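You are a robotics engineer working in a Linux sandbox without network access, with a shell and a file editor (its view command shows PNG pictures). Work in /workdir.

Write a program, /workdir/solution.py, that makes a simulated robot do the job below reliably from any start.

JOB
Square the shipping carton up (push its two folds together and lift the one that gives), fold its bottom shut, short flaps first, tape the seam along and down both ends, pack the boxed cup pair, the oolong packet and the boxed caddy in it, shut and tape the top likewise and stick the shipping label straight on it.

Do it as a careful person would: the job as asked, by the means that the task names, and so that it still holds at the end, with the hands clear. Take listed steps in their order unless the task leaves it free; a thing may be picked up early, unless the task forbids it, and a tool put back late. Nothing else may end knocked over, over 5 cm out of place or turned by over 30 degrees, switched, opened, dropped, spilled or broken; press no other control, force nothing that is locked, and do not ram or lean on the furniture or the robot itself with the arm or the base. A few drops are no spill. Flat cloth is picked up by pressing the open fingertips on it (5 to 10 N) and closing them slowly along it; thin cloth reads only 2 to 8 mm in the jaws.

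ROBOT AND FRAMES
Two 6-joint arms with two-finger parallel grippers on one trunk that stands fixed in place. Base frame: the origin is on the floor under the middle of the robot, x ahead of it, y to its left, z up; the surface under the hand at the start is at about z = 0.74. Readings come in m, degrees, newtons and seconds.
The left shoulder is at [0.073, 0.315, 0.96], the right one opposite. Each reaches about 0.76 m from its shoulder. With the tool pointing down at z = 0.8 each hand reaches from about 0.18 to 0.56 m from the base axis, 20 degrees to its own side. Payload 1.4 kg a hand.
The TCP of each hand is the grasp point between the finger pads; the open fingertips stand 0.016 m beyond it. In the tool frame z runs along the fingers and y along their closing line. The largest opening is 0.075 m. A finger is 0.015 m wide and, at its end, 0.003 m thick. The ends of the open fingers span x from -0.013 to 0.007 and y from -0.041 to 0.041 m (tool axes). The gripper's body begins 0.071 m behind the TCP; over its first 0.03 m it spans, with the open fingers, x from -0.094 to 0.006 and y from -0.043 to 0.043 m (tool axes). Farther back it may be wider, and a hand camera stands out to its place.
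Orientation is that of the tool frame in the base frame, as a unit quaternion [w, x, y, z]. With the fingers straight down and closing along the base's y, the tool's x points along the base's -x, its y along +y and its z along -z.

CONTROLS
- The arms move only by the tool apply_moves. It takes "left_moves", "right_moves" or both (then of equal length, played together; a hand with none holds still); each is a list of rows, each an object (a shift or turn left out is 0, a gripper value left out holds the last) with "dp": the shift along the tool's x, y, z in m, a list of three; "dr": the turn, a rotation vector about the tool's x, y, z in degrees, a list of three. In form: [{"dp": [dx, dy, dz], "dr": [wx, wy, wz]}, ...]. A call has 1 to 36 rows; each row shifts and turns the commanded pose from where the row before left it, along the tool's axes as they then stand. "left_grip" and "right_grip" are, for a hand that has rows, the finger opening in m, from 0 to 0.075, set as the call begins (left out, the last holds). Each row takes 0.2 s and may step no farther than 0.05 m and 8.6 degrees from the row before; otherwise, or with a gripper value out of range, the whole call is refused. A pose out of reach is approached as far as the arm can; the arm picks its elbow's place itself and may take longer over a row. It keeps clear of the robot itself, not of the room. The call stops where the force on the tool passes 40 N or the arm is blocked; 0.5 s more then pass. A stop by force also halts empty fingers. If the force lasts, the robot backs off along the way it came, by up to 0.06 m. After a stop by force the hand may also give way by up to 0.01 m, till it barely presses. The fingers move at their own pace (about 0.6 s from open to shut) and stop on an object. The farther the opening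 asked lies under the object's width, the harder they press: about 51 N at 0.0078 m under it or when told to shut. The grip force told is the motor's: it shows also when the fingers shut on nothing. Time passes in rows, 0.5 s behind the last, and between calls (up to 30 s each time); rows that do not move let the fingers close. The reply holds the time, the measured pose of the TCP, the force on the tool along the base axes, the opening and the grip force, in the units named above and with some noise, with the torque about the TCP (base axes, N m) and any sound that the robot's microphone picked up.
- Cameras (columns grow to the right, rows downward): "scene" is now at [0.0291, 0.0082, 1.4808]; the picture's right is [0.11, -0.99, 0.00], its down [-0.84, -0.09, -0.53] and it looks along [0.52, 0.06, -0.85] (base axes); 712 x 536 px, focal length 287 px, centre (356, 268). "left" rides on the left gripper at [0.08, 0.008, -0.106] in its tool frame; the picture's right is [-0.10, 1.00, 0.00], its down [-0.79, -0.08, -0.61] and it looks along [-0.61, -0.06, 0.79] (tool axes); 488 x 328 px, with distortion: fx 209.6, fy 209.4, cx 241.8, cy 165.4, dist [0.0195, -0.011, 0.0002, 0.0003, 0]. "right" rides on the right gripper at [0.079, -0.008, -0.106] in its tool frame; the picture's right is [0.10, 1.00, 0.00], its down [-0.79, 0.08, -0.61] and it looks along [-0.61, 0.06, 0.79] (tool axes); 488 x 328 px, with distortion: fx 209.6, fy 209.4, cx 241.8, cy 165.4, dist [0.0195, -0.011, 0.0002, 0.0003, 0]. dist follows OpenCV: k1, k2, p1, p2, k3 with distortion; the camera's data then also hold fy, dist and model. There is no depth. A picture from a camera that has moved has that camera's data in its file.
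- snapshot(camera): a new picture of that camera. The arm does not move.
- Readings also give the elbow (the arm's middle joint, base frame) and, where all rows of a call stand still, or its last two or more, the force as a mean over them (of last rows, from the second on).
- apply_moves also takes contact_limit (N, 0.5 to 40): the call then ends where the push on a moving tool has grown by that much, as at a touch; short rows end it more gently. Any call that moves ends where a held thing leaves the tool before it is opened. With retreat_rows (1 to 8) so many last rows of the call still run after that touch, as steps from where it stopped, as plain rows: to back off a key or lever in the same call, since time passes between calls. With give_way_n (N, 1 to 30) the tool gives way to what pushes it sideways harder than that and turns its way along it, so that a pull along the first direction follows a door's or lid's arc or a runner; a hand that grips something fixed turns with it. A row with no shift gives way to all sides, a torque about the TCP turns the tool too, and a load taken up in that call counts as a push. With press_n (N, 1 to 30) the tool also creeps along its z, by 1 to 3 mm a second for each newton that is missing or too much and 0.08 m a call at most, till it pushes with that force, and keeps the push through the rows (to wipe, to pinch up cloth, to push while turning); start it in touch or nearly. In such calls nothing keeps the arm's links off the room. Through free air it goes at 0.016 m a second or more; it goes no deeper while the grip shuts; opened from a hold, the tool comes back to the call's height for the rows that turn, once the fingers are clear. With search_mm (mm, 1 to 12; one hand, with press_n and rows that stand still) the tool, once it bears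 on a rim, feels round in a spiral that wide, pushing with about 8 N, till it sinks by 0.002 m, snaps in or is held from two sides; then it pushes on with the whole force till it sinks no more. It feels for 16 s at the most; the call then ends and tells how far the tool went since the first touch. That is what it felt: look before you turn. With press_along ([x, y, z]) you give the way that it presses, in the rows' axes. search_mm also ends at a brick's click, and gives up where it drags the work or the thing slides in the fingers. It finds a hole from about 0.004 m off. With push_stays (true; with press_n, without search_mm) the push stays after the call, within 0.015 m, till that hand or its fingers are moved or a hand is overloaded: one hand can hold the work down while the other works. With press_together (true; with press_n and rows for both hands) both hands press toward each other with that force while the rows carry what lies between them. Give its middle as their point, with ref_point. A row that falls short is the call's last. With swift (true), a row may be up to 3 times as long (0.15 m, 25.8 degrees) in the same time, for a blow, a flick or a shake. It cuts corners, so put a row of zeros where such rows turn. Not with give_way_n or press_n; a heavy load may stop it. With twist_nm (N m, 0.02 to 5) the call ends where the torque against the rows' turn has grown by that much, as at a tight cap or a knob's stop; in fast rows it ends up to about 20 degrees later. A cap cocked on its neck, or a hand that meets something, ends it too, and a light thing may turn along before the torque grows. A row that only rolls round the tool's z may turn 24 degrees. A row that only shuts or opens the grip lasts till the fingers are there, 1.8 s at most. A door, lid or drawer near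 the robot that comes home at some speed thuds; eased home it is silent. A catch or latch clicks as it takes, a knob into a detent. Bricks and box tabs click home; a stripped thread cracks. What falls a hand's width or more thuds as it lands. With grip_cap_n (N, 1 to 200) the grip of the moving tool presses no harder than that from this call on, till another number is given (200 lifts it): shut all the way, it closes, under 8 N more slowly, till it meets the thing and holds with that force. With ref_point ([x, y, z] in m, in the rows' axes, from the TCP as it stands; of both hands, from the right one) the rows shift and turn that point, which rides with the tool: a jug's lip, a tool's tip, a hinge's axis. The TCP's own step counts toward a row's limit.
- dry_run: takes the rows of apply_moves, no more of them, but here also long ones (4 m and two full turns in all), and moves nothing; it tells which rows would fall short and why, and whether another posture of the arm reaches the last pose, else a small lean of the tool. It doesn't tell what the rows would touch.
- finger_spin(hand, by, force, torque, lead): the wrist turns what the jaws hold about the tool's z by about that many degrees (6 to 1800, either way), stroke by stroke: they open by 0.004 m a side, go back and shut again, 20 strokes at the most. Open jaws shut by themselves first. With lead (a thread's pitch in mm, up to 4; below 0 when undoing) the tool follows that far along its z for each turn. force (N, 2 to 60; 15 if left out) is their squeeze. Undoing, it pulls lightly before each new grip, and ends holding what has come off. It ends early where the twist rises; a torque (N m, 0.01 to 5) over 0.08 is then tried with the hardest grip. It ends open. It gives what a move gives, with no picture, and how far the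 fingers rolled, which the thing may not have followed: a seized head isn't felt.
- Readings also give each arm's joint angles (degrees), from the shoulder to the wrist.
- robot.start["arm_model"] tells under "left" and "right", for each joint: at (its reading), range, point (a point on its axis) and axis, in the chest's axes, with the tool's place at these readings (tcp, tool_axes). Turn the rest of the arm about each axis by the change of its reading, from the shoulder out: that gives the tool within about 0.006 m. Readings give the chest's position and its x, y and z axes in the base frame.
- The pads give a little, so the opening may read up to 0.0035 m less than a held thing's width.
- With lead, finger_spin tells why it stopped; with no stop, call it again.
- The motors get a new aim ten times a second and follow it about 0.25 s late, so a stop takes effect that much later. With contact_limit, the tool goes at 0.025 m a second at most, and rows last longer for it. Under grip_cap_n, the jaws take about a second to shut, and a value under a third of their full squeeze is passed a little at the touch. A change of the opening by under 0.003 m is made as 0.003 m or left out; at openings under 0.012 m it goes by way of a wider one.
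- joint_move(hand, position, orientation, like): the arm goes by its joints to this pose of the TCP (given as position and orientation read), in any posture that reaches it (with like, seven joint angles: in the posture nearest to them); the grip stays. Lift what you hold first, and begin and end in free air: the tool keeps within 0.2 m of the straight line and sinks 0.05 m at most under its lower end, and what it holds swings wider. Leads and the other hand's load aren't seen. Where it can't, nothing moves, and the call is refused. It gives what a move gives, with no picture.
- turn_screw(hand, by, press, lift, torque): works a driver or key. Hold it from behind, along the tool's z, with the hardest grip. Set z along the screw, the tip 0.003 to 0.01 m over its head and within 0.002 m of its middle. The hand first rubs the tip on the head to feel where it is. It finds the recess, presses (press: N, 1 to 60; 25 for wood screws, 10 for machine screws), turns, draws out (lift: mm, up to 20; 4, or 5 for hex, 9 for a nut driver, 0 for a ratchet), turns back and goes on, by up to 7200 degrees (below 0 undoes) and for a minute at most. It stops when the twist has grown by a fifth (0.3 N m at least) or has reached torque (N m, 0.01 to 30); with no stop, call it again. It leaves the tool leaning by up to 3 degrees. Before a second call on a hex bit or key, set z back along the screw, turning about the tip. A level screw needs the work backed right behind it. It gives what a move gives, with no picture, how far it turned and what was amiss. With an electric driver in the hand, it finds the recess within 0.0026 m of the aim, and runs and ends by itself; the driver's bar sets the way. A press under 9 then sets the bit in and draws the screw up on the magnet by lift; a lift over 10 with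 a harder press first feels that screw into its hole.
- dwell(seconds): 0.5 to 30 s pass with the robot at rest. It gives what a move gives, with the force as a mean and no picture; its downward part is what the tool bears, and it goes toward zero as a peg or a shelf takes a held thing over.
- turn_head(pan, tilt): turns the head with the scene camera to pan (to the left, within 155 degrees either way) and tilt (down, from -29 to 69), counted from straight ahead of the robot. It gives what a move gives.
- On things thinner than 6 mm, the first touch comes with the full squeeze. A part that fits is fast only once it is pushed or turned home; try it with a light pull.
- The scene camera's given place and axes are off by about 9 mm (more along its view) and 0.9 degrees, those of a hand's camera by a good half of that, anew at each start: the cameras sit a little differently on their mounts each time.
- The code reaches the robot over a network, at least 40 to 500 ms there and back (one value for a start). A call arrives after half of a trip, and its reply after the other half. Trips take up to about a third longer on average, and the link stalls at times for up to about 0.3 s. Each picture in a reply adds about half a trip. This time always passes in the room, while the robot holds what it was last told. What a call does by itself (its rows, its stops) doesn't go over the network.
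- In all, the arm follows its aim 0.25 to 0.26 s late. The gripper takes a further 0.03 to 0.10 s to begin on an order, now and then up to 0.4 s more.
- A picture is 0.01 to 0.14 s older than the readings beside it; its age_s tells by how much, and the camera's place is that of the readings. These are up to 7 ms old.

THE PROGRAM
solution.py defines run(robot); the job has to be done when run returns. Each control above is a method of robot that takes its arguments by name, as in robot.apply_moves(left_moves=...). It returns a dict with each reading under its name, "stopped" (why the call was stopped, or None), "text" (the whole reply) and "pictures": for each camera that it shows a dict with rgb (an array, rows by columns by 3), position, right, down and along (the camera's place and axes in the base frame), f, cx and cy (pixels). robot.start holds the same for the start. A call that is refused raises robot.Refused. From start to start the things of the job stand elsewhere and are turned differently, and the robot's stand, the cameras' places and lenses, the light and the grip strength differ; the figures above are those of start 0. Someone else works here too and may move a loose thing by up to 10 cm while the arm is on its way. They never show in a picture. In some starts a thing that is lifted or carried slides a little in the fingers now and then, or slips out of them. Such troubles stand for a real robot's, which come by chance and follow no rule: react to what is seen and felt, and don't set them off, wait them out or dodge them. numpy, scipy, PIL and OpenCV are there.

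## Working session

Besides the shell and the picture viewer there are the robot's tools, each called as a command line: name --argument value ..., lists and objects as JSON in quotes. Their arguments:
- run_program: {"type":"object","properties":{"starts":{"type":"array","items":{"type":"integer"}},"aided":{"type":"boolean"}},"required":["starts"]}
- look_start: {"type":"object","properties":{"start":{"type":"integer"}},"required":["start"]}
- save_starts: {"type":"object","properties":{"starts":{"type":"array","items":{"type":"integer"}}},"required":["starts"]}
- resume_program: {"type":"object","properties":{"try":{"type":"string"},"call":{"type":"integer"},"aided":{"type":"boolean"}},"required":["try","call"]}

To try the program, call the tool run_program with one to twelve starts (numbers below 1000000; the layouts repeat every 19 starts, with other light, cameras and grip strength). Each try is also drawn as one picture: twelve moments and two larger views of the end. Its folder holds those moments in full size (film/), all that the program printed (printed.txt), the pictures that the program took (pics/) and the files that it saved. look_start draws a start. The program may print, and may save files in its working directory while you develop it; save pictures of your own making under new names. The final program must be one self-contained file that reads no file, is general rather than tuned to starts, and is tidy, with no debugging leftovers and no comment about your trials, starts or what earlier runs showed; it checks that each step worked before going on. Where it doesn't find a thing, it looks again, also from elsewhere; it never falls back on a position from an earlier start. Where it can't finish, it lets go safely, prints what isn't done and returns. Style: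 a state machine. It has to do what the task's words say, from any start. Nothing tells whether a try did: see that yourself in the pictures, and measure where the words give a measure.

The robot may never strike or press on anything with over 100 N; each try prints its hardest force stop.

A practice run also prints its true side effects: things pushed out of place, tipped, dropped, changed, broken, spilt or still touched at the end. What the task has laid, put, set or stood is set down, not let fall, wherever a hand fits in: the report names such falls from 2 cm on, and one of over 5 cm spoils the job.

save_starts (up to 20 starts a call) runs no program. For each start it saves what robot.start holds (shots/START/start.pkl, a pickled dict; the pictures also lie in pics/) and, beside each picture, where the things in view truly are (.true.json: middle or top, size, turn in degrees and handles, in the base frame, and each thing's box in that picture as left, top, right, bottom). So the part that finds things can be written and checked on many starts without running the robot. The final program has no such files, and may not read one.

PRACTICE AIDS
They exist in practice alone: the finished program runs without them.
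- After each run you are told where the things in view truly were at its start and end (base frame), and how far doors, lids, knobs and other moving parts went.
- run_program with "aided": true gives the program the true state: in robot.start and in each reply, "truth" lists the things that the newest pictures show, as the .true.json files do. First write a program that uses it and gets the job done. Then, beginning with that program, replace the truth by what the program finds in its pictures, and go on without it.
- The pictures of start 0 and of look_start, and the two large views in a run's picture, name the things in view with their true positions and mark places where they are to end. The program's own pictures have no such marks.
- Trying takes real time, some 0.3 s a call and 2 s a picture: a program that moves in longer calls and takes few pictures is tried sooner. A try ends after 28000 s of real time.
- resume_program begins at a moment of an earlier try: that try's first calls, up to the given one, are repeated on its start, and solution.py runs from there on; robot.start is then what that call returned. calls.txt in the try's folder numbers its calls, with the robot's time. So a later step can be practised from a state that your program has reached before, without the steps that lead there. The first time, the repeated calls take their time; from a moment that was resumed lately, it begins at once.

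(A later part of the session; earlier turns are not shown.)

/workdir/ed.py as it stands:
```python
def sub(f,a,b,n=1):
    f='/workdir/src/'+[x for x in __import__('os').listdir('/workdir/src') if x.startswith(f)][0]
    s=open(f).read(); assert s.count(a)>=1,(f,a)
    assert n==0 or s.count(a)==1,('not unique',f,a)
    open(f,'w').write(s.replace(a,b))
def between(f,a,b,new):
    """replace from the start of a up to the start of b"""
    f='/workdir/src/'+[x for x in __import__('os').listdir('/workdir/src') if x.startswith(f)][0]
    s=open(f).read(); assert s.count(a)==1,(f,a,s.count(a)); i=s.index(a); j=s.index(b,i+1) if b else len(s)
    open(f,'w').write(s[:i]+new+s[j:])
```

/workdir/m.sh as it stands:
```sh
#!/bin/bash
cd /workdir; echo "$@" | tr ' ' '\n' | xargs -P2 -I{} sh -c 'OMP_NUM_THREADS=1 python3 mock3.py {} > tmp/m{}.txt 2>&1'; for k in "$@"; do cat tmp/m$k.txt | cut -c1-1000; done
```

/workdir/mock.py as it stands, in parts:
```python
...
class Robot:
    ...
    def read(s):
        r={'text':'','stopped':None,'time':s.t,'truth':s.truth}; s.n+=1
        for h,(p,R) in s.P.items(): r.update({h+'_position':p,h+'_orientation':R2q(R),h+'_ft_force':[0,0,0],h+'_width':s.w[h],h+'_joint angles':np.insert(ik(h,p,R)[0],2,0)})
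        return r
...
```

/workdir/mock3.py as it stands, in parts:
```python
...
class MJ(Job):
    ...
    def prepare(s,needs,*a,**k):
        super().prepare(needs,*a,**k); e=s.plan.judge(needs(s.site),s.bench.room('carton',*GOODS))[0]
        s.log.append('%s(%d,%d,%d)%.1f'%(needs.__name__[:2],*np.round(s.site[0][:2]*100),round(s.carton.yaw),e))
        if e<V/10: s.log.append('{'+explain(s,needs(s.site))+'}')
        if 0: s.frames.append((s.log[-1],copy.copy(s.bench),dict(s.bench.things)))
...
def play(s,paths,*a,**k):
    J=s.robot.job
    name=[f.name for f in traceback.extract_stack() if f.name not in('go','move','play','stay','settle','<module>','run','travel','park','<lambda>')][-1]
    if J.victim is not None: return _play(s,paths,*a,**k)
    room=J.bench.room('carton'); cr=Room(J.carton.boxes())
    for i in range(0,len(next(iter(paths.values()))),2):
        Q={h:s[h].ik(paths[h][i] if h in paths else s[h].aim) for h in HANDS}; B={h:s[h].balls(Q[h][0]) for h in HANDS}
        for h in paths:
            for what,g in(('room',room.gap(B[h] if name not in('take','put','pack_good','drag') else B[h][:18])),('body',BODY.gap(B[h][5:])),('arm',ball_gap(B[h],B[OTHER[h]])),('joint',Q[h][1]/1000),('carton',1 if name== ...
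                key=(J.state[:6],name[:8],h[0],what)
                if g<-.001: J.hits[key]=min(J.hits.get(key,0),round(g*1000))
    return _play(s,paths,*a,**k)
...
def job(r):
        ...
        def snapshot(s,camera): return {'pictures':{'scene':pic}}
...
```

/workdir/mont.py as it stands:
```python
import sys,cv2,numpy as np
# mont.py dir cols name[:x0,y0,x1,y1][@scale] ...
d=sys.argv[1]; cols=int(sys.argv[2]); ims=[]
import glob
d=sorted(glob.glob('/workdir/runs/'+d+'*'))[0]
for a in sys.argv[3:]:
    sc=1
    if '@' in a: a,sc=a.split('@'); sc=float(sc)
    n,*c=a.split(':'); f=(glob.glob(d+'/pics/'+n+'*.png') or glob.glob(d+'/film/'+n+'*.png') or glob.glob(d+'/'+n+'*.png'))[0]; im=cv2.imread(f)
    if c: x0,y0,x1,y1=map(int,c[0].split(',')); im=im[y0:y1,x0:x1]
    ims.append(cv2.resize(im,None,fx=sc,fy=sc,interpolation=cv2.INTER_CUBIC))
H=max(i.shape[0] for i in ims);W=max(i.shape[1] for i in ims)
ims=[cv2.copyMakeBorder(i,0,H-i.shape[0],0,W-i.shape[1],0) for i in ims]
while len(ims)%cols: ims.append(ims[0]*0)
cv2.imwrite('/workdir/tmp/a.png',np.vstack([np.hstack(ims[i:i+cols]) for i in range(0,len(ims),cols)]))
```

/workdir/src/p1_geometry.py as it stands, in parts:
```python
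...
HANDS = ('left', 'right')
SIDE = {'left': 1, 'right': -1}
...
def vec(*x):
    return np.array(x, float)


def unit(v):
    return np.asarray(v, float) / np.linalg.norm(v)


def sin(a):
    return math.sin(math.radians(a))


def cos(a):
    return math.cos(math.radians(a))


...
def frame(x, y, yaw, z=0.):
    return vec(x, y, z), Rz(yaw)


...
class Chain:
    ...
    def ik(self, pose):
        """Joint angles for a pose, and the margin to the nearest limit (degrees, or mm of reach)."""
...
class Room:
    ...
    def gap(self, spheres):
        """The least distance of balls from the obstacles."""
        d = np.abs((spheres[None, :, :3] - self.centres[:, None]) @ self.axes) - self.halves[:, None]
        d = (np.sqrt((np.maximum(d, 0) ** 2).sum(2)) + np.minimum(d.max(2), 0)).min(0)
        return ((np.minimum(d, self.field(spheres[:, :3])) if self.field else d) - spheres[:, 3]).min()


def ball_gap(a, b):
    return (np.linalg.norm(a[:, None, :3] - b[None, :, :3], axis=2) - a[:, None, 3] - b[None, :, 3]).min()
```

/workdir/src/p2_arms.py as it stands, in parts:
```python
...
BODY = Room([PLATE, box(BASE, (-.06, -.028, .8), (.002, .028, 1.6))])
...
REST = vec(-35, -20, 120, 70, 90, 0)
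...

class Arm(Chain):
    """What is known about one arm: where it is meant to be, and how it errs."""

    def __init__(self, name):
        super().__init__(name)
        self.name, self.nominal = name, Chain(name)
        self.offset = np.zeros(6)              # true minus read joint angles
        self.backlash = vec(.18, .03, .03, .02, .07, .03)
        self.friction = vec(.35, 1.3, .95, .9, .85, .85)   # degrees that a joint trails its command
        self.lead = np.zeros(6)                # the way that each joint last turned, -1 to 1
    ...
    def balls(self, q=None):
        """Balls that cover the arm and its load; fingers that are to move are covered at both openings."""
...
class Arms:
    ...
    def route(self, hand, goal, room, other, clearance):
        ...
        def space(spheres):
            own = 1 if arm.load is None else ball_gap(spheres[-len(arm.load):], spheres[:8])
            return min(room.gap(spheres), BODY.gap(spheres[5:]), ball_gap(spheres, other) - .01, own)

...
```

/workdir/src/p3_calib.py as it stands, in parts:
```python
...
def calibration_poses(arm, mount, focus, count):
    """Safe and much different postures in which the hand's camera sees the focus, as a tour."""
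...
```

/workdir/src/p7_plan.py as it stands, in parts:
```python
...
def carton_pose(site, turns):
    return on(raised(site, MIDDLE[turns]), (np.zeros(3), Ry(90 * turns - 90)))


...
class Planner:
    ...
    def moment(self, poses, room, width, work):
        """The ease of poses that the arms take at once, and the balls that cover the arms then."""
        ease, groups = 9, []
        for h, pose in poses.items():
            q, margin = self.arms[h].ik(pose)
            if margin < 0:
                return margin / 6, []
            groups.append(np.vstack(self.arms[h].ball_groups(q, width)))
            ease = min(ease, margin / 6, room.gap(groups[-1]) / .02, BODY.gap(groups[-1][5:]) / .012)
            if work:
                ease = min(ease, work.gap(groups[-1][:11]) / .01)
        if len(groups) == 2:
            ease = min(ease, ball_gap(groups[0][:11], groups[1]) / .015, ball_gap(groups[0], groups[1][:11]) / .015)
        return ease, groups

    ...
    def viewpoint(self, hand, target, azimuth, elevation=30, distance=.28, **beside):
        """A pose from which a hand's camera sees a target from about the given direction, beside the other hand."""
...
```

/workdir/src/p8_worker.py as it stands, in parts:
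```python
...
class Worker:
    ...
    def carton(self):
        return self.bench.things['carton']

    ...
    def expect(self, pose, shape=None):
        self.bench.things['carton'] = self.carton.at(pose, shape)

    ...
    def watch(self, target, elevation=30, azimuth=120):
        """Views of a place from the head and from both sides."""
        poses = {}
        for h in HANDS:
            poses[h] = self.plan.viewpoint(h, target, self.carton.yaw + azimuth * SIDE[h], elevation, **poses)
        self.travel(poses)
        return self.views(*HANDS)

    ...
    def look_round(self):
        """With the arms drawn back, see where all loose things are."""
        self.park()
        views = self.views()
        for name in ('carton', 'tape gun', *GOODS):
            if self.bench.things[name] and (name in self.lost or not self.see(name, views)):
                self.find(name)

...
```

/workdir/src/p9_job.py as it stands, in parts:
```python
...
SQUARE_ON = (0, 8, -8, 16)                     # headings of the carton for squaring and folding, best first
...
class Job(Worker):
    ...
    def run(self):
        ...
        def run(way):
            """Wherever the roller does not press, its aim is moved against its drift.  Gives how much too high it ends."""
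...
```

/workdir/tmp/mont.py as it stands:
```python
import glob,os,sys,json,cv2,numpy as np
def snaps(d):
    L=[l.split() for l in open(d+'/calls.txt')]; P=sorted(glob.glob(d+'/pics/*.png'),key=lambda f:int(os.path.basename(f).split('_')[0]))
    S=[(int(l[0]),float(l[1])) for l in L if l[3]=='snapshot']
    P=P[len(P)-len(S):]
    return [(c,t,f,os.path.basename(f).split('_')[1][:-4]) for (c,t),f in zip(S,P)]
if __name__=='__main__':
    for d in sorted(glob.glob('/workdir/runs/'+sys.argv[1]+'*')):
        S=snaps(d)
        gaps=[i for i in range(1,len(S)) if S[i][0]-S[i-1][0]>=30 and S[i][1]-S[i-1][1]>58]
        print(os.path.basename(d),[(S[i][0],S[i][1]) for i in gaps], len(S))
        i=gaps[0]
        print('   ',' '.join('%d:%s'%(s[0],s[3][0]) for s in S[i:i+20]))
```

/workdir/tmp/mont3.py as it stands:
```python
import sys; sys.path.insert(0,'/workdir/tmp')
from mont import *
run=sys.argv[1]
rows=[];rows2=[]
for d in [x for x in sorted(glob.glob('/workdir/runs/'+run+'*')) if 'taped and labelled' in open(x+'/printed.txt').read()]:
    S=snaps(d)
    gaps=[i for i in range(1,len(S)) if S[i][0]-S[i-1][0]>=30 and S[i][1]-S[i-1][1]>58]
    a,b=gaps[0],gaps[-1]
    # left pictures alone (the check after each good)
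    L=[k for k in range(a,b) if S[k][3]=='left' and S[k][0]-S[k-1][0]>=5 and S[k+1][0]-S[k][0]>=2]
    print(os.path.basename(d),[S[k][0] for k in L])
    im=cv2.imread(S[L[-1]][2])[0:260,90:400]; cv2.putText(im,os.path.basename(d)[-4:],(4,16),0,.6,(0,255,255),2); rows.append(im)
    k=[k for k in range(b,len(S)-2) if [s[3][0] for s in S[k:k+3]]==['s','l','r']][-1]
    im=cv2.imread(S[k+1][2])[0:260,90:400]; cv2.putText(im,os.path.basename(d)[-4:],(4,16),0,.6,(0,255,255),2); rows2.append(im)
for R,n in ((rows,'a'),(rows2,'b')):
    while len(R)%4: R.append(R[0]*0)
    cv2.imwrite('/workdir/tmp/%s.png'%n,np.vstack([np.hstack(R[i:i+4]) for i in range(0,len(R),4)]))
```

```bash
cd /workdir && cat > tmp/e.py <<'E'
from ed import *
sub('p2', '''class Arm(Chain):
    """What is known about one arm''', '''def fold_gap(balls):
    """For the balls that cover an arm: how far its hand is from its own upper arm."""
    return ball_gap(balls[11:], balls[:4])


class Arm(Chain):
    """What is known about one arm''')
sub('p2', "BODY.gap(spheres[5:]), ball_gap(spheres, other) - .01, own)", "BODY.gap(spheres[5:]), ball_gap(spheres, other) - .01, fold_gap(spheres) + .006, own)")
sub('p7', '''room.gap(groups[-1]) / .02, BODY.gap(groups[-1][5:]) / .012)
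''', '''room.gap(groups[-1]) / .02, BODY.gap(groups[-1][5:]) / .012, fold_gap(groups[-1]) / .006)
''')
sub('p8', '''        """Views of a place from the head and from both sides."""
        poses = {}
        for h in HANDS:
            poses[h] = self.plan.viewpoint(h, target, self.carton.yaw + azimuth * SIDE[h], elevation, **poses)
''', '''        """Views of a place from the head and from both sides; after a setback, from somewhat other sides."""
        poses, azimuth = {}, azimuth - 10 * int(self.troubles)
        for h in HANDS:
            poses[h] = self.plan.viewpoint(h, target, self.carton.yaw + azimuth * SIDE[h], elevation, **poses)
''')
E
PYTHONPATH=. python3 tmp/e.py; sed -n 64,90p src/p3_calib.py; sed -n 219,236p src/p3_calib.py; sed -n 428,452p src/p9_job.py; cat load.py | head -20
sed -i "s/('joint',Q\[h\]\[1\]\/1000),/('joint',Q[h][1]\/1000),('self',fold_gap(B[h])-.006),/" mock3.py; grep -c "'self'" mock3.py
```

```text
def near_zone(focus):
    """Obstacles that fence in the space in which an arm can move before the table is mapped."""
    return Room([box(BASE, (-1, -1, 0), (1, 1, .865))]) + [box(frame(0, 0, heading(focus) + a), (far, -1, 0), (1, 1, 1.04))
                                                           for a, far in ((-45, .6), (-15, .5), (10, .5), (45, .7))]


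def calibration_poses(arm, mount, focus, count):
    """Safe and much different postures in which the hand's camera sees the focus, as a tour."""
    rng, found, fence = np.random.default_rng(1), [], near_zone(focus)
    for _ in range(6000):
        eye = rng.uniform((.15, -.25, .9), (.45, .4, 1.25)) * (1, arm.side, 1)
        pose = on(looking(eye, focus + rng.normal(0, .05, 3), rng.uniform(-140, 140), 14), inverse(mount))
        q, margin = arm.ik(pose)
        if margin > 10 and q[1] > -45 and 35 < q[4] < 145:
            spheres = arm.balls(q)
            if min(fence.gap(spheres), BODY.gap(spheres[5:]) - .02, (spheres[:, 1] * arm.side).min() + .12) > .015:
                found.append(q)
    found, chosen = np.array(found), [REST]
    for _ in range(count):
        spread = np.linalg.norm((found[:, None] - chosen) * (2, 1.5, 1.5, 1, 1, .7), axis=2).min(1)
        chosen.append(found[spread.argmax()])
    tour = [chosen.pop(0)]
    while chosen:
        tour.append(chosen.pop(min(range(len(chosen)), key=lambda i: abs(chosen[i] - tour[-1]).max())))
    return [arm.fk(q) for q in tour[1:]]


        return view

    def calibrate(self, count=12):
        """Find the faults of joints and cameras from pictures of the bench.  Gives the views and the points seen."""
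        arms, focus = self.arms, .6 * unit(self.head[1][:, 2] * (1, 1, 0)) + (0, 0, .83)
        fence, shots = near_zone(focus), []
        arms.travel({h: arms[h].fk(REST) for h in HANDS}, fence, {h: 0 for h in HANDS})
        views = [self.look()]
        for h in HANDS:
            for pose in calibration_poses(arms[h], self.mount[h], focus, count):
                with contextlib.suppress(Setback):
                    arms.travel({h: pose}, fence)
                    views.append(self.look(h))
                    shots.append((h, arms[h].q, arms[h].lead.copy()))
            arms.park(fence, [h])
        return views, self.solve(views, shots)

    def solve(self, views, shots):
        arms.move('right', gun_at(.15, -.04, lean), step=.01, push=np.zeros(3))
        self.bend_flaps(90, 90, 90, 90)
        arms.move('left', on(deck, holding_down(.05)), push=np.zeros(3))
        self.park('left')
        arms.move('right', gun_at(.16, .05, 20))
        self.put('right', self.held['right'][0].pose)
        self.check_tape()

    def check_tape(self):
        """Look for tape along the seam and on both ends, if need be from a second side."""
        views = []
        for elevation, azimuth in ((35, 100), (22, 70)):
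            views += self.watch(self.deck()[0], elevation, azimuth)
            if not self.see('carton', views):
                raise Setback('the flaps are not shut')
            deck = self.deck()
            marks = {'the seam': tape_marks(views, raised(deck, LID), np.arange(-.09, .1, .01))}
            for h, s in SIDE.items():
                wall = on(deck, (vec(0, s * END, 0), Rx(-90 * s)))
                marks[f'the {h} end'] = tape_marks(views, wall, s * np.arange(.004, .03, .003))
            bare = [name for name, rows in marks.items() if rows.sum() < .8 * len(rows)]
            if not bare and min(map(len, marks.values())) > 3:
                break
        if bare:
            raise Setback('tape is missing on ' + ' and '.join(bare))
import glob,pickle,time,sys,os,json
for f in sorted(glob.glob('/workdir/src/p[0-9]*.py')): exec(compile(open(f).read(),f,'exec'))
np.set_printoptions(precision=3,suppress=True,linewidth=190)
def views_of(d):
    X,V,T=pickle.load(open(d+'/views.pkl','rb')); out=[]
    for v in V:
        w=View.__new__(View); w.__dict__.update(v); w.tints={}; out.append(w)
    return X,out,T
def draw(view,things,sc=2,pad=25,boxes=(),crop=True):
    im=cv2.resize(view.rgb[:,:,::-1],None,fx=sc,fy=sc,interpolation=cv2.INTER_CUBIC); P=[]
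    for t in things:
        if t is None: continue
        S=t.solids(); m,n=outline(view,S,view.hidden); p=view.pixels(m@np.vstack(S)); P.append(p)
        for q in p: cv2.circle(im,tuple(int(x) for x in (q+.5)*sc),1,(255,0,255),-1)
    for b in boxes:
        c=view.pixels(corners(b))
        for i in range(8):
            for j in (1,2,4):
                if i&j==0: cv2.line(im,*[tuple(int(x) for x in (c[k]+.5)*sc) for k in(i,i|j)],(0,200,0),1)
    if crop and P and len(np.vstack(P)):
1
```

```bash
cd /workdir && cat > tmp/e.py <<'E'
from ed import *
sub('p8', 'after a setback, from somewhat other sides', 'after repeated setbacks, from somewhat other sides')
sub('p8', 'azimuth - 10 * int(self.troubles)', 'azimuth - 15 * (self.troubles >= 2)')
E
PYTHONPATH=. python3 tmp/e.py; nproc
cat > tmp/rt2.py <<'E'
src=open('/workdir/mock3.py').read().split('#MAIN')[0]; exec(src)
np.set_printoptions(precision=0,suppress=True,linewidth=160)
J=job('5'); A=J.arms
print('rest',fold_gap(A['left'].balls(REST)))
for az in (-10,6,20,45):
  focus=.6*unit(vec(cos(az),sin(az),0))+(0,0,.83)
  for h in HANDS:
    print(az,h,[round(1000*fold_gap(A[h].balls(A[h].ik(p)[0]))) for p in calibration_poses(A[h],J.eyes.mount[h],focus,12)])
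for x,y,yaw in ((.362,.198,37),(.37,.2,25),(.36,.15,45),(.45,.17,-30),(.4,.2,0)):
    J=job('5'); A=J.arms
    try:
        J.look_round(); J.prepare(J.squaring,SQUARE_ON)
        J.expect(carton_pose(frame(x,y,yaw),0),[89]+[0]*8)
        J.log=[]; J.hits={}
        import contextlib
        with contextlib.redirect_stdout(io.StringIO()): J.run()
    except Exception: traceback.print_exc()
    print((x,y,yaw),' '.join(J.log),J.hits,flush=True)
E
(OMP_NUM_THREADS=1 timeout 560 python3 tmp/rt2.py > tmp/rt2.txt 2>&1 &) ; sleep 100; cat tmp/rt2.txt
```

```text
2
rest 0.025924891475261655
-10 left [233, 155, 212, 133, 110, 170, 222, 163, 249, 210, 126, 180]
-10 right [183, 134, 194, 185, 154, 152, 168, 213, 174, 168, 199, 184]
6 left [206, 162, 185, 126, 196, 145, 152, 181, 191, 202, 187, 192]
6 right [142, 153, 266, 187, 142, 181, 223, 175, 130, 170, 140, 177]
20 left [194, 189, 153, 164, 163, 180, 136, 187, 106, 218, 164, 138]
20 right [149, 200, 195, 91, 249, 156, 171, 148, 157, 181, 156, 201]
45 left [60, 69, 120, 127, 170, 80, 96, 119, 139, 174, 162, 122]
45 right [92, 168, 258, 175, 168, 201, 164, 176, 183, 182, 169, 207]
(0.362, 0.198, 37) [air] > <l(42,16,0)1.3 fo(42,10,8)1.3 > ta(45,-3,60)1.1 > <l(51,-3,10)1.3 <l(51,4,10)1.3 [air] pa(41,16,-10)0.9 pa(41,16,-10)0.9 pa(41,16,-10)0.3 [drag ddy]  [ddy] pa(41,16,-10)0.9 > fo(44,12,8)1.3 > ta(45,-5,55)1.1 > la(45,-2,5)1.3 [gun 62,-29,-1] {('label', 'peel_lab', 'r', 'room'): -1}
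(0.37, 0.2, 25) [air] > <l(42,16,0)1.3 fo(42,10,8)1.3 > ta(45,-3,60)1.1 > <l(51,-3,10)1.3 <l(53,4,10)1.3 [air] pa(41,16,-10)0.9 pa(41,16,-10)0.9 pa(41,16,-10)0.3 [drag ddy]  [ddy] pa(41,16,-10)0.9 > fo(44,12,8)1.3 > ta(45,-5,55)1.1 > la(45,-2,5)1.3 [gun 62,-29,-1] {('label', 'peel_lab', 'r', 'room'): -1}
```

```bash
cd /workdir && mkdir -p tmp/old && cp tmp/m[0-9]*.txt tmp/old/ && (./m.sh 0 1 2 3 4 5 6 8 9 10 11 12 13 14 15 16 17 18 > tmp/mall.txt 2>&1 &); cat tmp/mont2.py; python3 tmp/mont3.py 107; cp tmp/a.png tmp/c.png; python3 tmp/mont2.py 107 -1 0 12
```

```text
import sys; sys.path.insert(0,'/workdir/tmp')
from mont import *
run=sys.argv[1]; which=int(sys.argv[2]); lo,hi=int(sys.argv[3]),int(sys.argv[4])
rows=[]
for d in [x for x in sorted(glob.glob('/workdir/runs/'+run+'*')) if 'taped and labelled' in open(x+'/printed.txt').read()][lo:hi]:
    S=snaps(d)
    gaps=[i for i in range(1,len(S)) if S[i][0]-S[i-1][0]>=30 and S[i][1]-S[i-1][1]>58]
    i=gaps[which]
    ims=[]
    # first s,l,r triple after the taping
    for k in range(i,len(S)-2):
        if [s[3][0] for s in S[k:k+3]]==['s','l','r']: break
    for s in S[k+1:k+3]:
        im=cv2.imread(s[2]); im=im[20:250,110:380]
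        ims.append(im)
    im=np.hstack(ims); cv2.putText(im,os.path.basename(d)[-4:],(4,16),0,.6,(0,255,255),2); rows.append(im)
while len(rows)%3: rows.append(rows[0]*0)
cv2.imwrite('/workdir/tmp/a.png',np.vstack([np.hstack(rows[i:i+3]) for i in range(0,len(rows),3)]))
107_start1024 [558, 582, 606]
107_start1025 [441, 503, 528]
107_start1026 [466, 491, 539]
107_start1027 [575, 622, 669]
107_start1028 [482, 506, 553]
107_start1029 [443, 468, 515]
107_start1030 [661, 700, 747]
107_start1032 [656, 680, 733]
107_start1034 [512, 536, 584]
107_start1035 [520, 544, 568]
```

View /workdir/tmp/c.png

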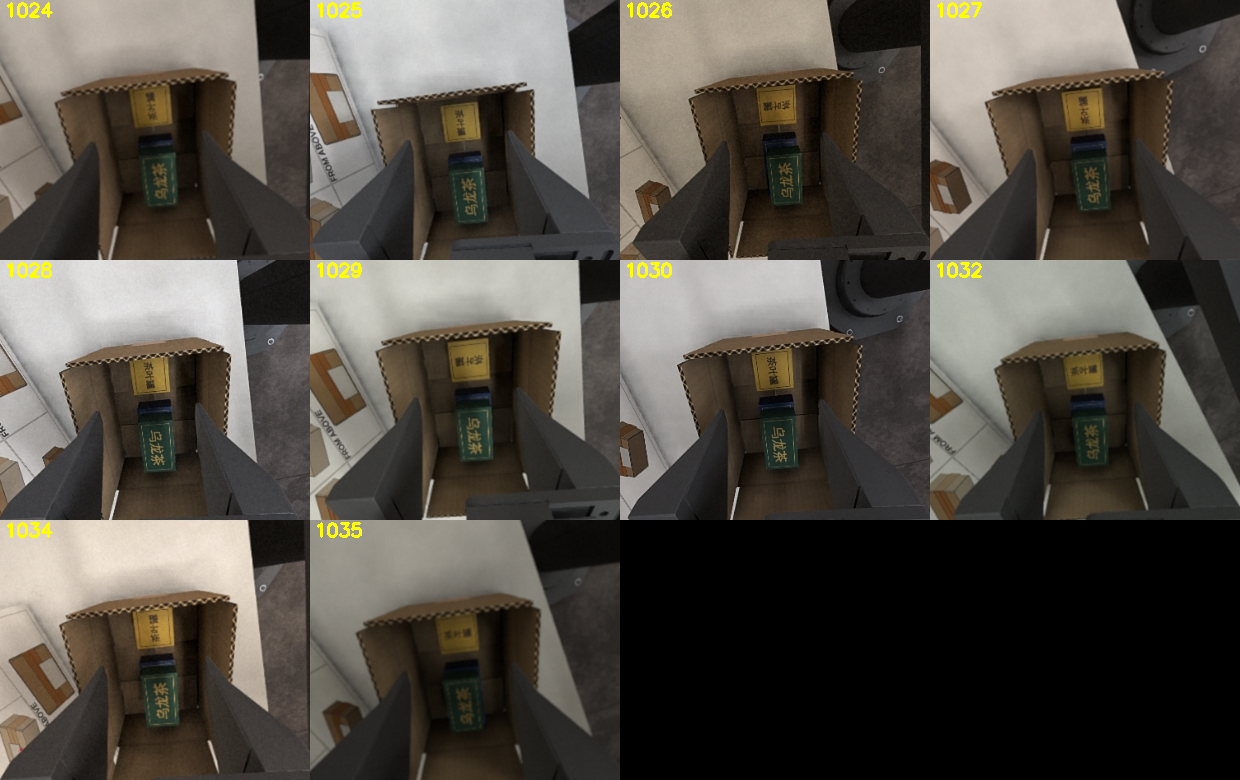

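View /workdir/tmp/b.png

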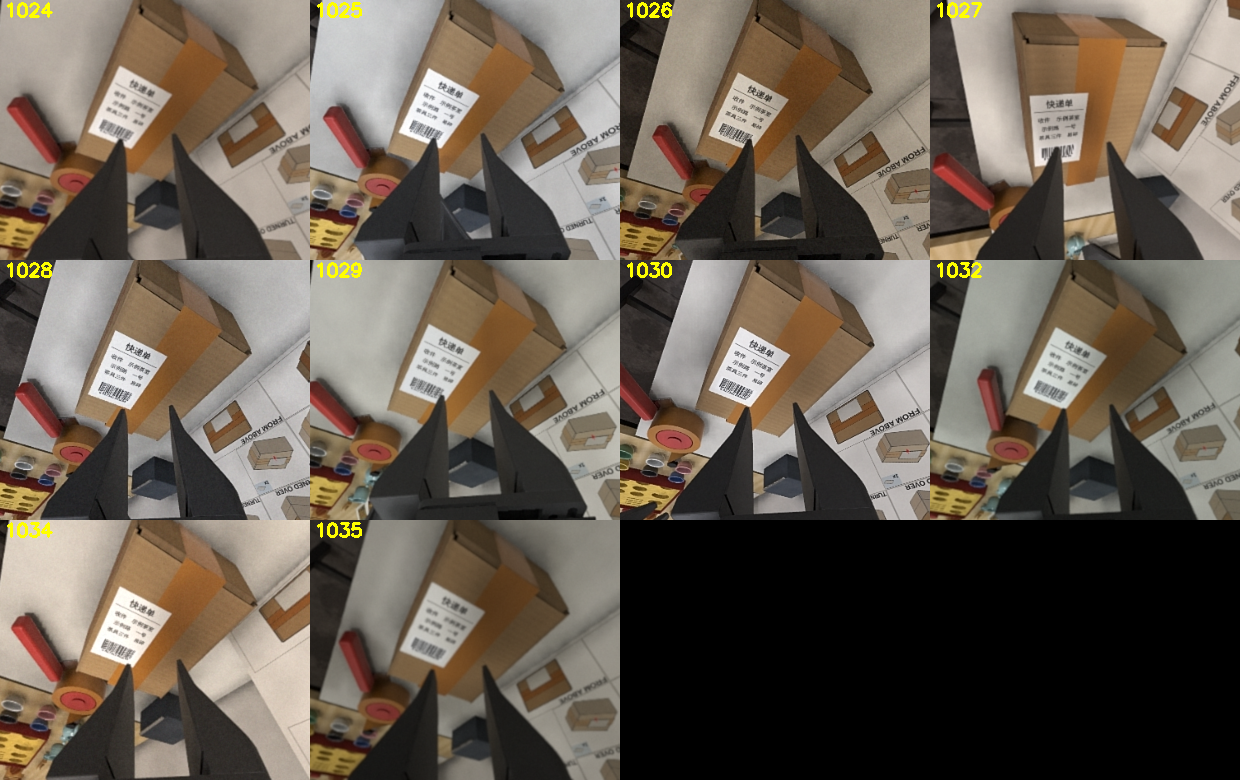

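View /workdir/tmp/a.png

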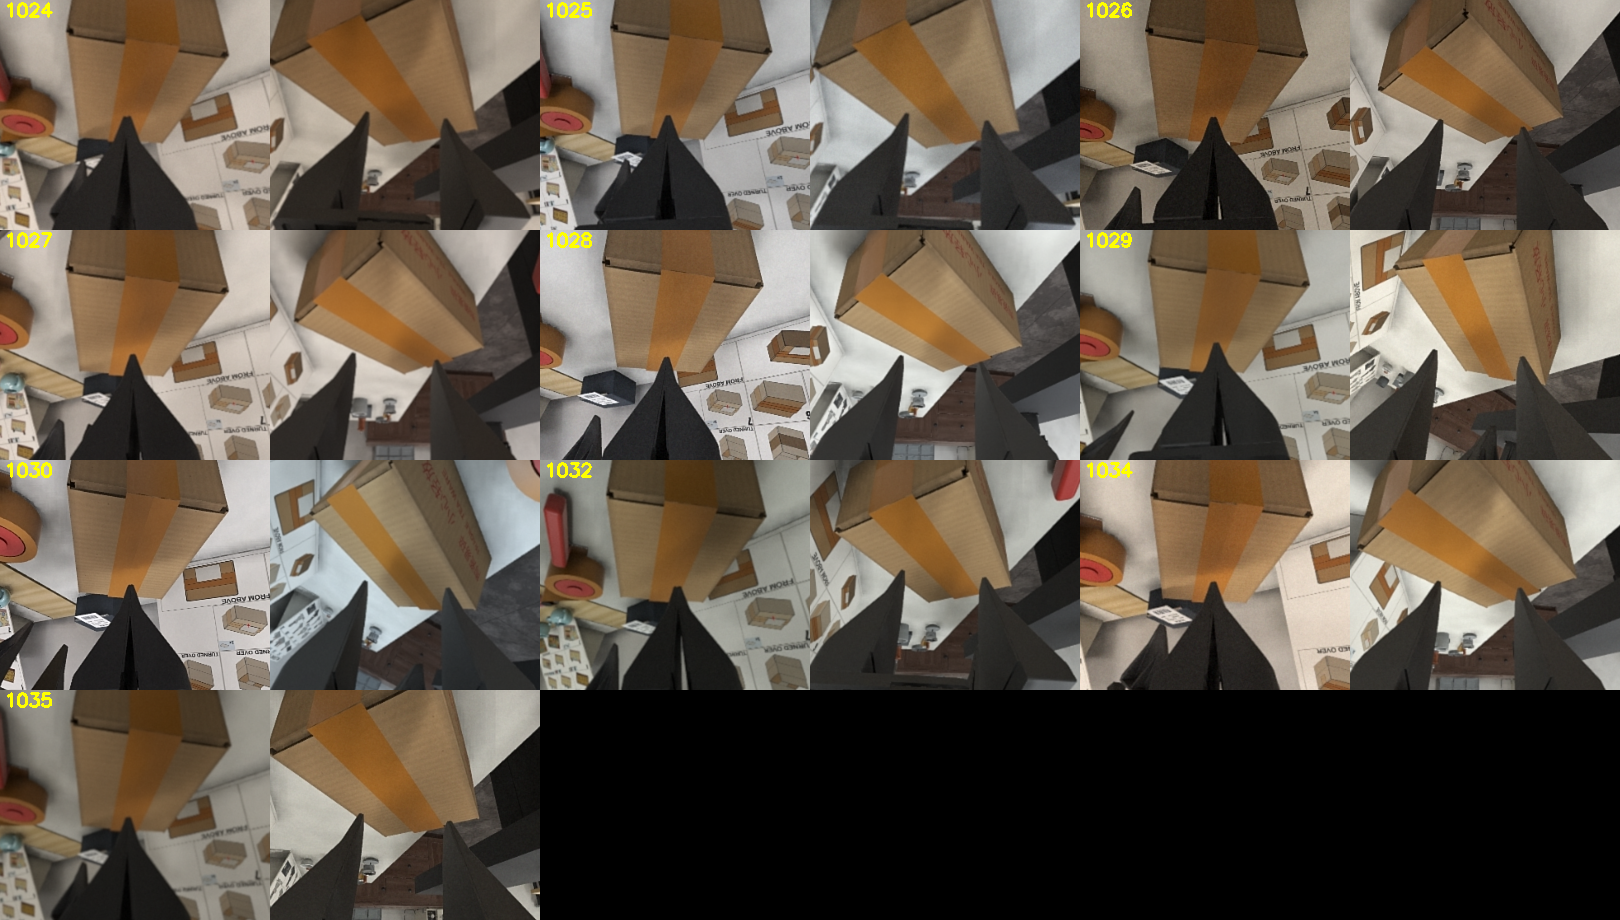

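```bash
cd /workdir && python3 tmp/mont2.py 107 0 0 12; cat > tmp/snap.py <<'E'
def run(robot):
    for k in ('left','right'):
        print(k, robot.start[k+'_position'], robot.start[k+'_ft_force'], robot.start[k+'_width'])
    for c in ('left','right','scene'):
        r = robot.snapshot(camera=c)
E
cp tmp/snap.py solution.py
```

```text
(no output)
```

View /workdir/tmp/a.png

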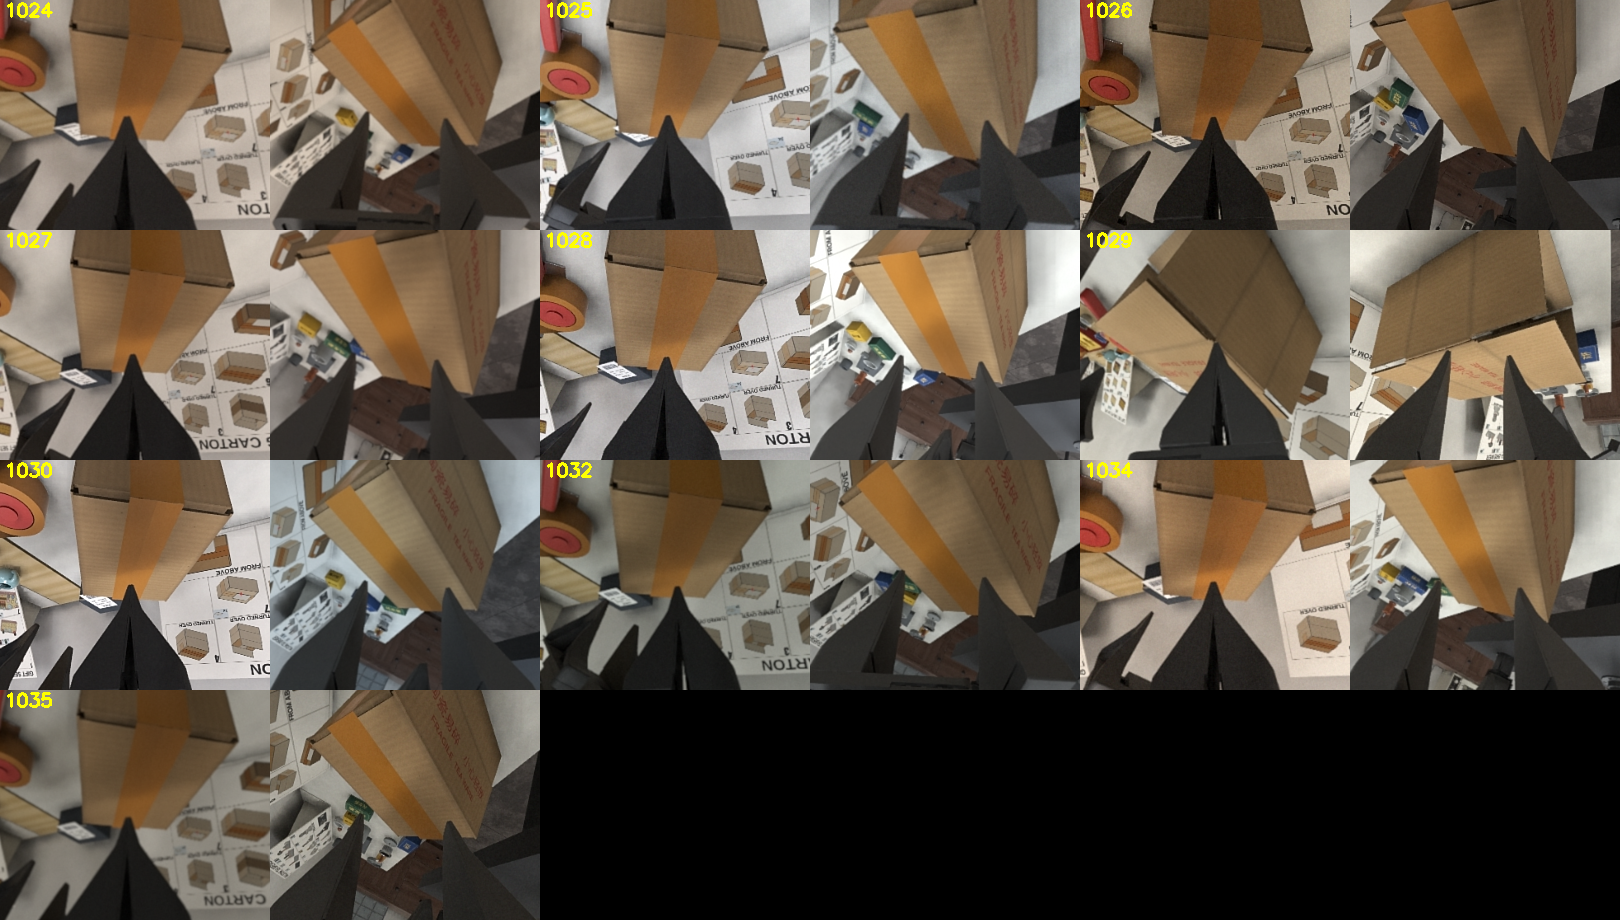

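resume_program --try "107_start1031" --call 159

```text
start 1031: the program ran to its end; ended at 367 s after 3 calls; force stops 0; side effects: pc carton right is still touched; pc carton back is still touched; pc carton left is still touched; pc carton left top is still touched; picture: runs/110_start1031/film.png
truly, at the start (base frame, m): shipping carton middle [0.485, 0.125, 0.742], turned -90.0 degrees; boxed cup pair middle [0.399, 0.315, 0.759], turned -71.0 degrees; shipping carton inside top [0.443, 0.125, 0.813], turned -90.0 degrees; oolong packet middle [0.572, 0.315, 0.757], turned -108.0 degrees; boxed caddy middle [0.662, 0.374, 0.76], turned 99.0 degrees; shipping label middle [0.678, -0.285, 0.815], turned -90.0 degrees; shipping carton back bottom flap middle [0.401, -0.015, 0.751], turned to 0.0 degrees (shut 90.0, open 0.0); shipping carton front bottom flap middle [0.401, 0.125, 0.742], turned to 0.0 degrees (shut 90.0, open 0.0); shipping carton left bottom flap middle [0.405, 0.155, 0.748], turned to 0.0 degrees (shut 90.0, open 0.0); shipping carton back wall middle [0.485, -0.015, 0.751], turned to 178.0 degrees (shut 90.0, open 0.0); millstone lid middle [0.395, 0.56, 0.752], turned 90.0 degrees; infuser basket middle [0.385, 0.65, 0.758], turned 90.0 degrees; shipping carton left wall middle [0.485, 0.155, 0.748], turned to 2.0 degrees (shut 90.0, open 0.0); shipping carton back top flap middle [0.569, -0.015, 0.751], turned to 0.0 degrees (shut 90.0, open 0.0); crank handle middle [0.385, 0.729, 0.77], turned 90.0 degrees; red tape gun middle [0.479, -0.24, 0.769], turned 0.0 degrees
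truly, at the end (base frame, m): shipping carton middle [0.403, 0.206, 0.746], turned -82.0 degrees; boxed cup pair middle [0.534, 0.467, 0.759], turned -90.0 degrees; oolong packet middle [0.576, 0.341, 0.757], turned 120.0 degrees; boxed caddy middle [0.662, 0.374, 0.76], turned 99.0 degrees; shipping label middle [0.678, -0.285, 0.815], turned -90.0 degrees; shipping carton left wall middle [0.383, 0.337, 0.811], turned to 115.9 degrees (shut 90.0, open 0.0); shipping carton right wall middle [0.411, 0.135, 0.811], turned to 115.9 degrees (shut 90.0, open 0.0); shipping carton left bottom flap middle [0.304, 0.325, 0.809], turned to 0.0 degrees (shut 90.0, open 0.0); shipping carton right top flap middle [0.491, 0.146, 0.813], turned to -0.0 degrees (shut 90.0, open 0.0); shipping carton right bottom flap middle [0.332, 0.124, 0.809], turned to 0.1 degrees (shut 90.0, open 0.0); shipping carton back wall middle [0.392, 0.266, 0.876], turned to 64.1 degrees (shut 90.0, open 0.0); shipping carton front bottom flap middle [0.32, 0.194, 0.744], turned to 0.1 degrees (shut 90.0, open 0.0); shipping carton back top flap middle [0.475, 0.277, 0.878], turned to 0.0 degrees (shut 90.0, open 0.0); shipping carton back bottom flap middle [0.309, 0.254, 0.873], turned to 0.0 degrees (shut 90.0, open 0.0); millstone lid middle [0.395, 0.56, 0.752], turned 90.0 degrees; carton leaflet middle [0.725, 0.105, 0.886], turned -90.0 degrees
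truly, parts that move: shipping carton back bottom flap turns from 90 (shut) to 0 (open) degrees: 0 at the start, 0 to 0 on the way, 0 at the end; shipping carton front bottom flap turns from 90 (shut) to 0 (open) degrees: 0 at the start, 0 to 0.1 on the way, 0.1 at the end; shipping carton left bottom flap turns from 90 (shut) to 0 (open) degrees: 0 at the start, 0 to 0 on the way, 0 at the end; shipping carton back wall turns from 90 (shut) to 0 (open) degrees: 178 at the start, 64.1 to 178 on the way, 64.1 at the end; shipping carton left wall turns from 90 (shut) to 0 (open) degrees: 2 at the start, 2 to 115.9 on the way, 115.9 at the end; shipping carton back top flap turns from 90 (shut) to 0 (open) degrees: 0 at the start, 0 to 0 on the way, 0 at the end; shipping carton left top flap turns from 90 (shut) to 0 (open) degrees: 0 at the start, 0 to 0.5 on the way, 0.5 at the end; shipping carton front top flap turns from 90 (shut) to 0 (open) degrees: 0 at the start, 0 to 0 on the way, 0 at the end
left [0.3888, 0.3168, 0.7586] [-2.7, 2.5, 9.6] 0.0
right [0.4121, 0.1396, 0.8784] [-3.7, -7.7, -0.1] 0.0349
```

resume_program --try "107_start1031" --call 161

```text
start 1031: the program ran to its end; ended at 372 s after 3 calls; force stops 0; side effects: pc carton right is still touched; pc carton back is still touched; picture: runs/111_start1031/film.png
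truly, at the start (base frame, m): shipping carton middle [0.485, 0.125, 0.742], turned -90.0 degrees; boxed cup pair middle [0.399, 0.315, 0.759], turned -71.0 degrees; shipping carton inside top [0.443, 0.125, 0.813], turned -90.0 degrees; oolong packet middle [0.572, 0.315, 0.757], turned -108.0 degrees; boxed caddy middle [0.662, 0.374, 0.76], turned 99.0 degrees; shipping label middle [0.678, -0.285, 0.815], turned -90.0 degrees; shipping carton back bottom flap middle [0.401, -0.015, 0.751], turned to 0.0 degrees (shut 90.0, open 0.0); shipping carton front bottom flap middle [0.401, 0.125, 0.742], turned to 0.0 degrees (shut 90.0, open 0.0); shipping carton left bottom flap middle [0.405, 0.155, 0.748], turned to 0.0 degrees (shut 90.0, open 0.0); shipping carton back wall middle [0.485, -0.015, 0.751], turned to 178.0 degrees (shut 90.0, open 0.0); millstone lid middle [0.395, 0.56, 0.752], turned 90.0 degrees; infuser basket middle [0.385, 0.65, 0.758], turned 90.0 degrees; shipping carton left wall middle [0.485, 0.155, 0.748], turned to 2.0 degrees (shut 90.0, open 0.0); shipping carton back top flap middle [0.569, -0.015, 0.751], turned to 0.0 degrees (shut 90.0, open 0.0); crank handle middle [0.385, 0.729, 0.77], turned 90.0 degrees; red tape gun middle [0.479, -0.24, 0.769], turned 0.0 degrees
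truly, at the end (base frame, m): shipping carton middle [0.397, 0.206, 0.742], turned -77.0 degrees; boxed cup pair middle [0.534, 0.467, 0.759], turned -90.0 degrees; shipping carton inside top [0.356, 0.197, 0.813], turned -77.0 degrees; oolong packet middle [0.576, 0.341, 0.757], turned 120.0 degrees; boxed caddy middle [0.662, 0.374, 0.76], turned 99.0 degrees; shipping label middle [0.678, -0.285, 0.815], turned -90.0 degrees; shipping carton right wall middle [0.411, 0.147, 0.802], turned to 125.4 degrees (shut 90.0, open 0.0); shipping carton right bottom flap middle [0.333, 0.129, 0.802], turned to 0.1 degrees (shut 90.0, open 0.0); shipping carton right top flap middle [0.489, 0.165, 0.802], turned to 0.0 degrees (shut 90.0, open 0.0); shipping carton left wall middle [0.366, 0.345, 0.8], turned to 125.4 degrees (shut 90.0, open 0.0); shipping carton back wall middle [0.379, 0.286, 0.859], turned to 54.6 degrees (shut 90.0, open 0.0); shipping carton left top flap middle [0.444, 0.362, 0.8], turned to 1.0 degrees (shut 90.0, open 0.0); shipping carton back bottom flap middle [0.298, 0.267, 0.859], turned to 0.0 degrees (shut 90.0, open 0.0); shipping carton front bottom flap middle [0.316, 0.188, 0.742], turned to 1.1 degrees (shut 90.0, open 0.0); shipping carton left bottom flap middle [0.288, 0.327, 0.8], turned to -0.0 degrees (shut 90.0, open 0.0); shipping carton back top flap middle [0.461, 0.304, 0.859], turned to 0.0 degrees (shut 90.0, open 0.0)
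truly, parts that move: shipping carton back bottom flap turns from 90 (shut) to 0 (open) degrees: 0 at the start, 0 to 0 on the way, 0 at the end; shipping carton front bottom flap turns from 90 (shut) to 0 (open) degrees: 0 at the start, 0 to 1.3 on the way, 1.1 at the end; shipping carton left bottom flap turns from 90 (shut) to 0 (open) degrees: 0 at the start, 0 to 0 on the way, -0 at the end; shipping carton back wall turns from 90 (shut) to 0 (open) degrees: 178 at the start, 54.6 to 178 on the way, 54.6 at the end; shipping carton left wall turns from 90 (shut) to 0 (open) degrees: 2 at the start, 2 to 125.4 on the way, 125.4 at the end; shipping carton back top flap turns from 90 (shut) to 0 (open) degrees: 0 at the start, 0 to 0 on the way, 0 at the end; shipping carton right wall turns from 90 (shut) to 0 (open) degrees: 115.7 at the start, 115.7 to 125.4 on the way, 125.4 at the end; shipping carton right top flap turns from 90 (shut) to 0 (open) degrees: -0 at the start, -0 to -0 on the way, 0 at the end
left [0.3639, 0.4139, 0.8918] [1.2, 0.7, 0.0] 0.0
right [0.4003, 0.1582, 0.8626] [-2.8, -2.9, 1.8] 0.0353
```

```bash
cd /workdir && cp keep/v2.py solution.py; cat runs/110_start1031/printed.txt runs/111_start1031/printed.txt; cat tmp/mall.txt | wc -l
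```

```text
left [0.3888, 0.3168, 0.7586] [-2.7, 2.5, 9.6] 0.0
right [0.4121, 0.1396, 0.8784] [-3.7, -7.7, -0.1] 0.0349
left [0.3639, 0.4139, 0.8918] [1.2, 0.7, 0.0] 0.0
right [0.4003, 0.1582, 0.8626] [-2.8, -2.9, 1.8] 0.0353
0
```

```bash
cd /workdir && python3 tmp/mont2.py 107_start1029 1 0 1; cp tmp/a.png tmp/c.png; cat runs/107_start1034/printed.txt; cat tmp/mont.py | head -20; python3 - <<'E'
import sys; sys.path.insert(0,'/workdir/tmp')
from mont import *
S=[s for s in snaps('/workdir/runs/107_start1034') if s[3][0]=='s']
print(len(S),[(s[0]) for s in S])
im=cv2.imread(S[1][2]); cv2.imwrite('/workdir/tmp/a.png',np.hstack([cv2.resize(cv2.imread(s[2])[130:330,100:420],None,fx=2.4,fy=2.4,interpolation=cv2.INTER_CUBIC) for s in (S[0],S[-1])]))
E
```

```text
the carton is packed, taped and labelled
import glob,os,sys,json,cv2,numpy as np
def snaps(d):
    L=[l.split() for l in open(d+'/calls.txt')]; P=sorted(glob.glob(d+'/pics/*.png'),key=lambda f:int(os.path.basename(f).split('_')[0]))
    S=[(int(l[0]),float(l[1])) for l in L if l[3]=='snapshot']
    P=P[len(P)-len(S):]
    return [(c,t,f,os.path.basename(f).split('_')[1][:-4]) for (c,t),f in zip(S,P)]
if __name__=='__main__':
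    for d in sorted(glob.glob('/workdir/runs/'+sys.argv[1]+'*')):
        S=snaps(d)
        gaps=[i for i in range(1,len(S)) if S[i][0]-S[i-1][0]>=30 and S[i][1]-S[i-1][1]>58]
        print(os.path.basename(d),[(S[i][0],S[i][1]) for i in gaps], len(S))
        i=gaps[0]
        print('   ',' '.join('%d:%s'%(s[0],s[3][0]) for s in S[i:i+20]))
113 [2, 54, 56, 58, 66, 69, 76, 79, 87, 90, 97, 100, 108, 111, 118, 121, 129, 132, 139, 142, 156, 158, 166, 169, 176, 180, 208, 212, 214, 222, 225, 232, 236, 253, 257, 259, 278, 287, 303, 307, 309, 325, 327, 335, 340, 347, 349, 387, 394, 397, 401, 406, 408, 424, 426, 442, 446, 448, 456, 459, 466, 469, 485, 490, 492, 500, 503, 505, 514, 516, 524, 527, 529, 538, 540, 548, 551, 558, 561, 563, 571, 575, 577, 586, 588, 602, 604, 625, 634, 651, 655, 657, 672, 674, 682, 687, 694, 696, 732, 739, 742, 746, 750, 752, 768, 777, 780, 800, 804, 806, 814, 817, 824]
```

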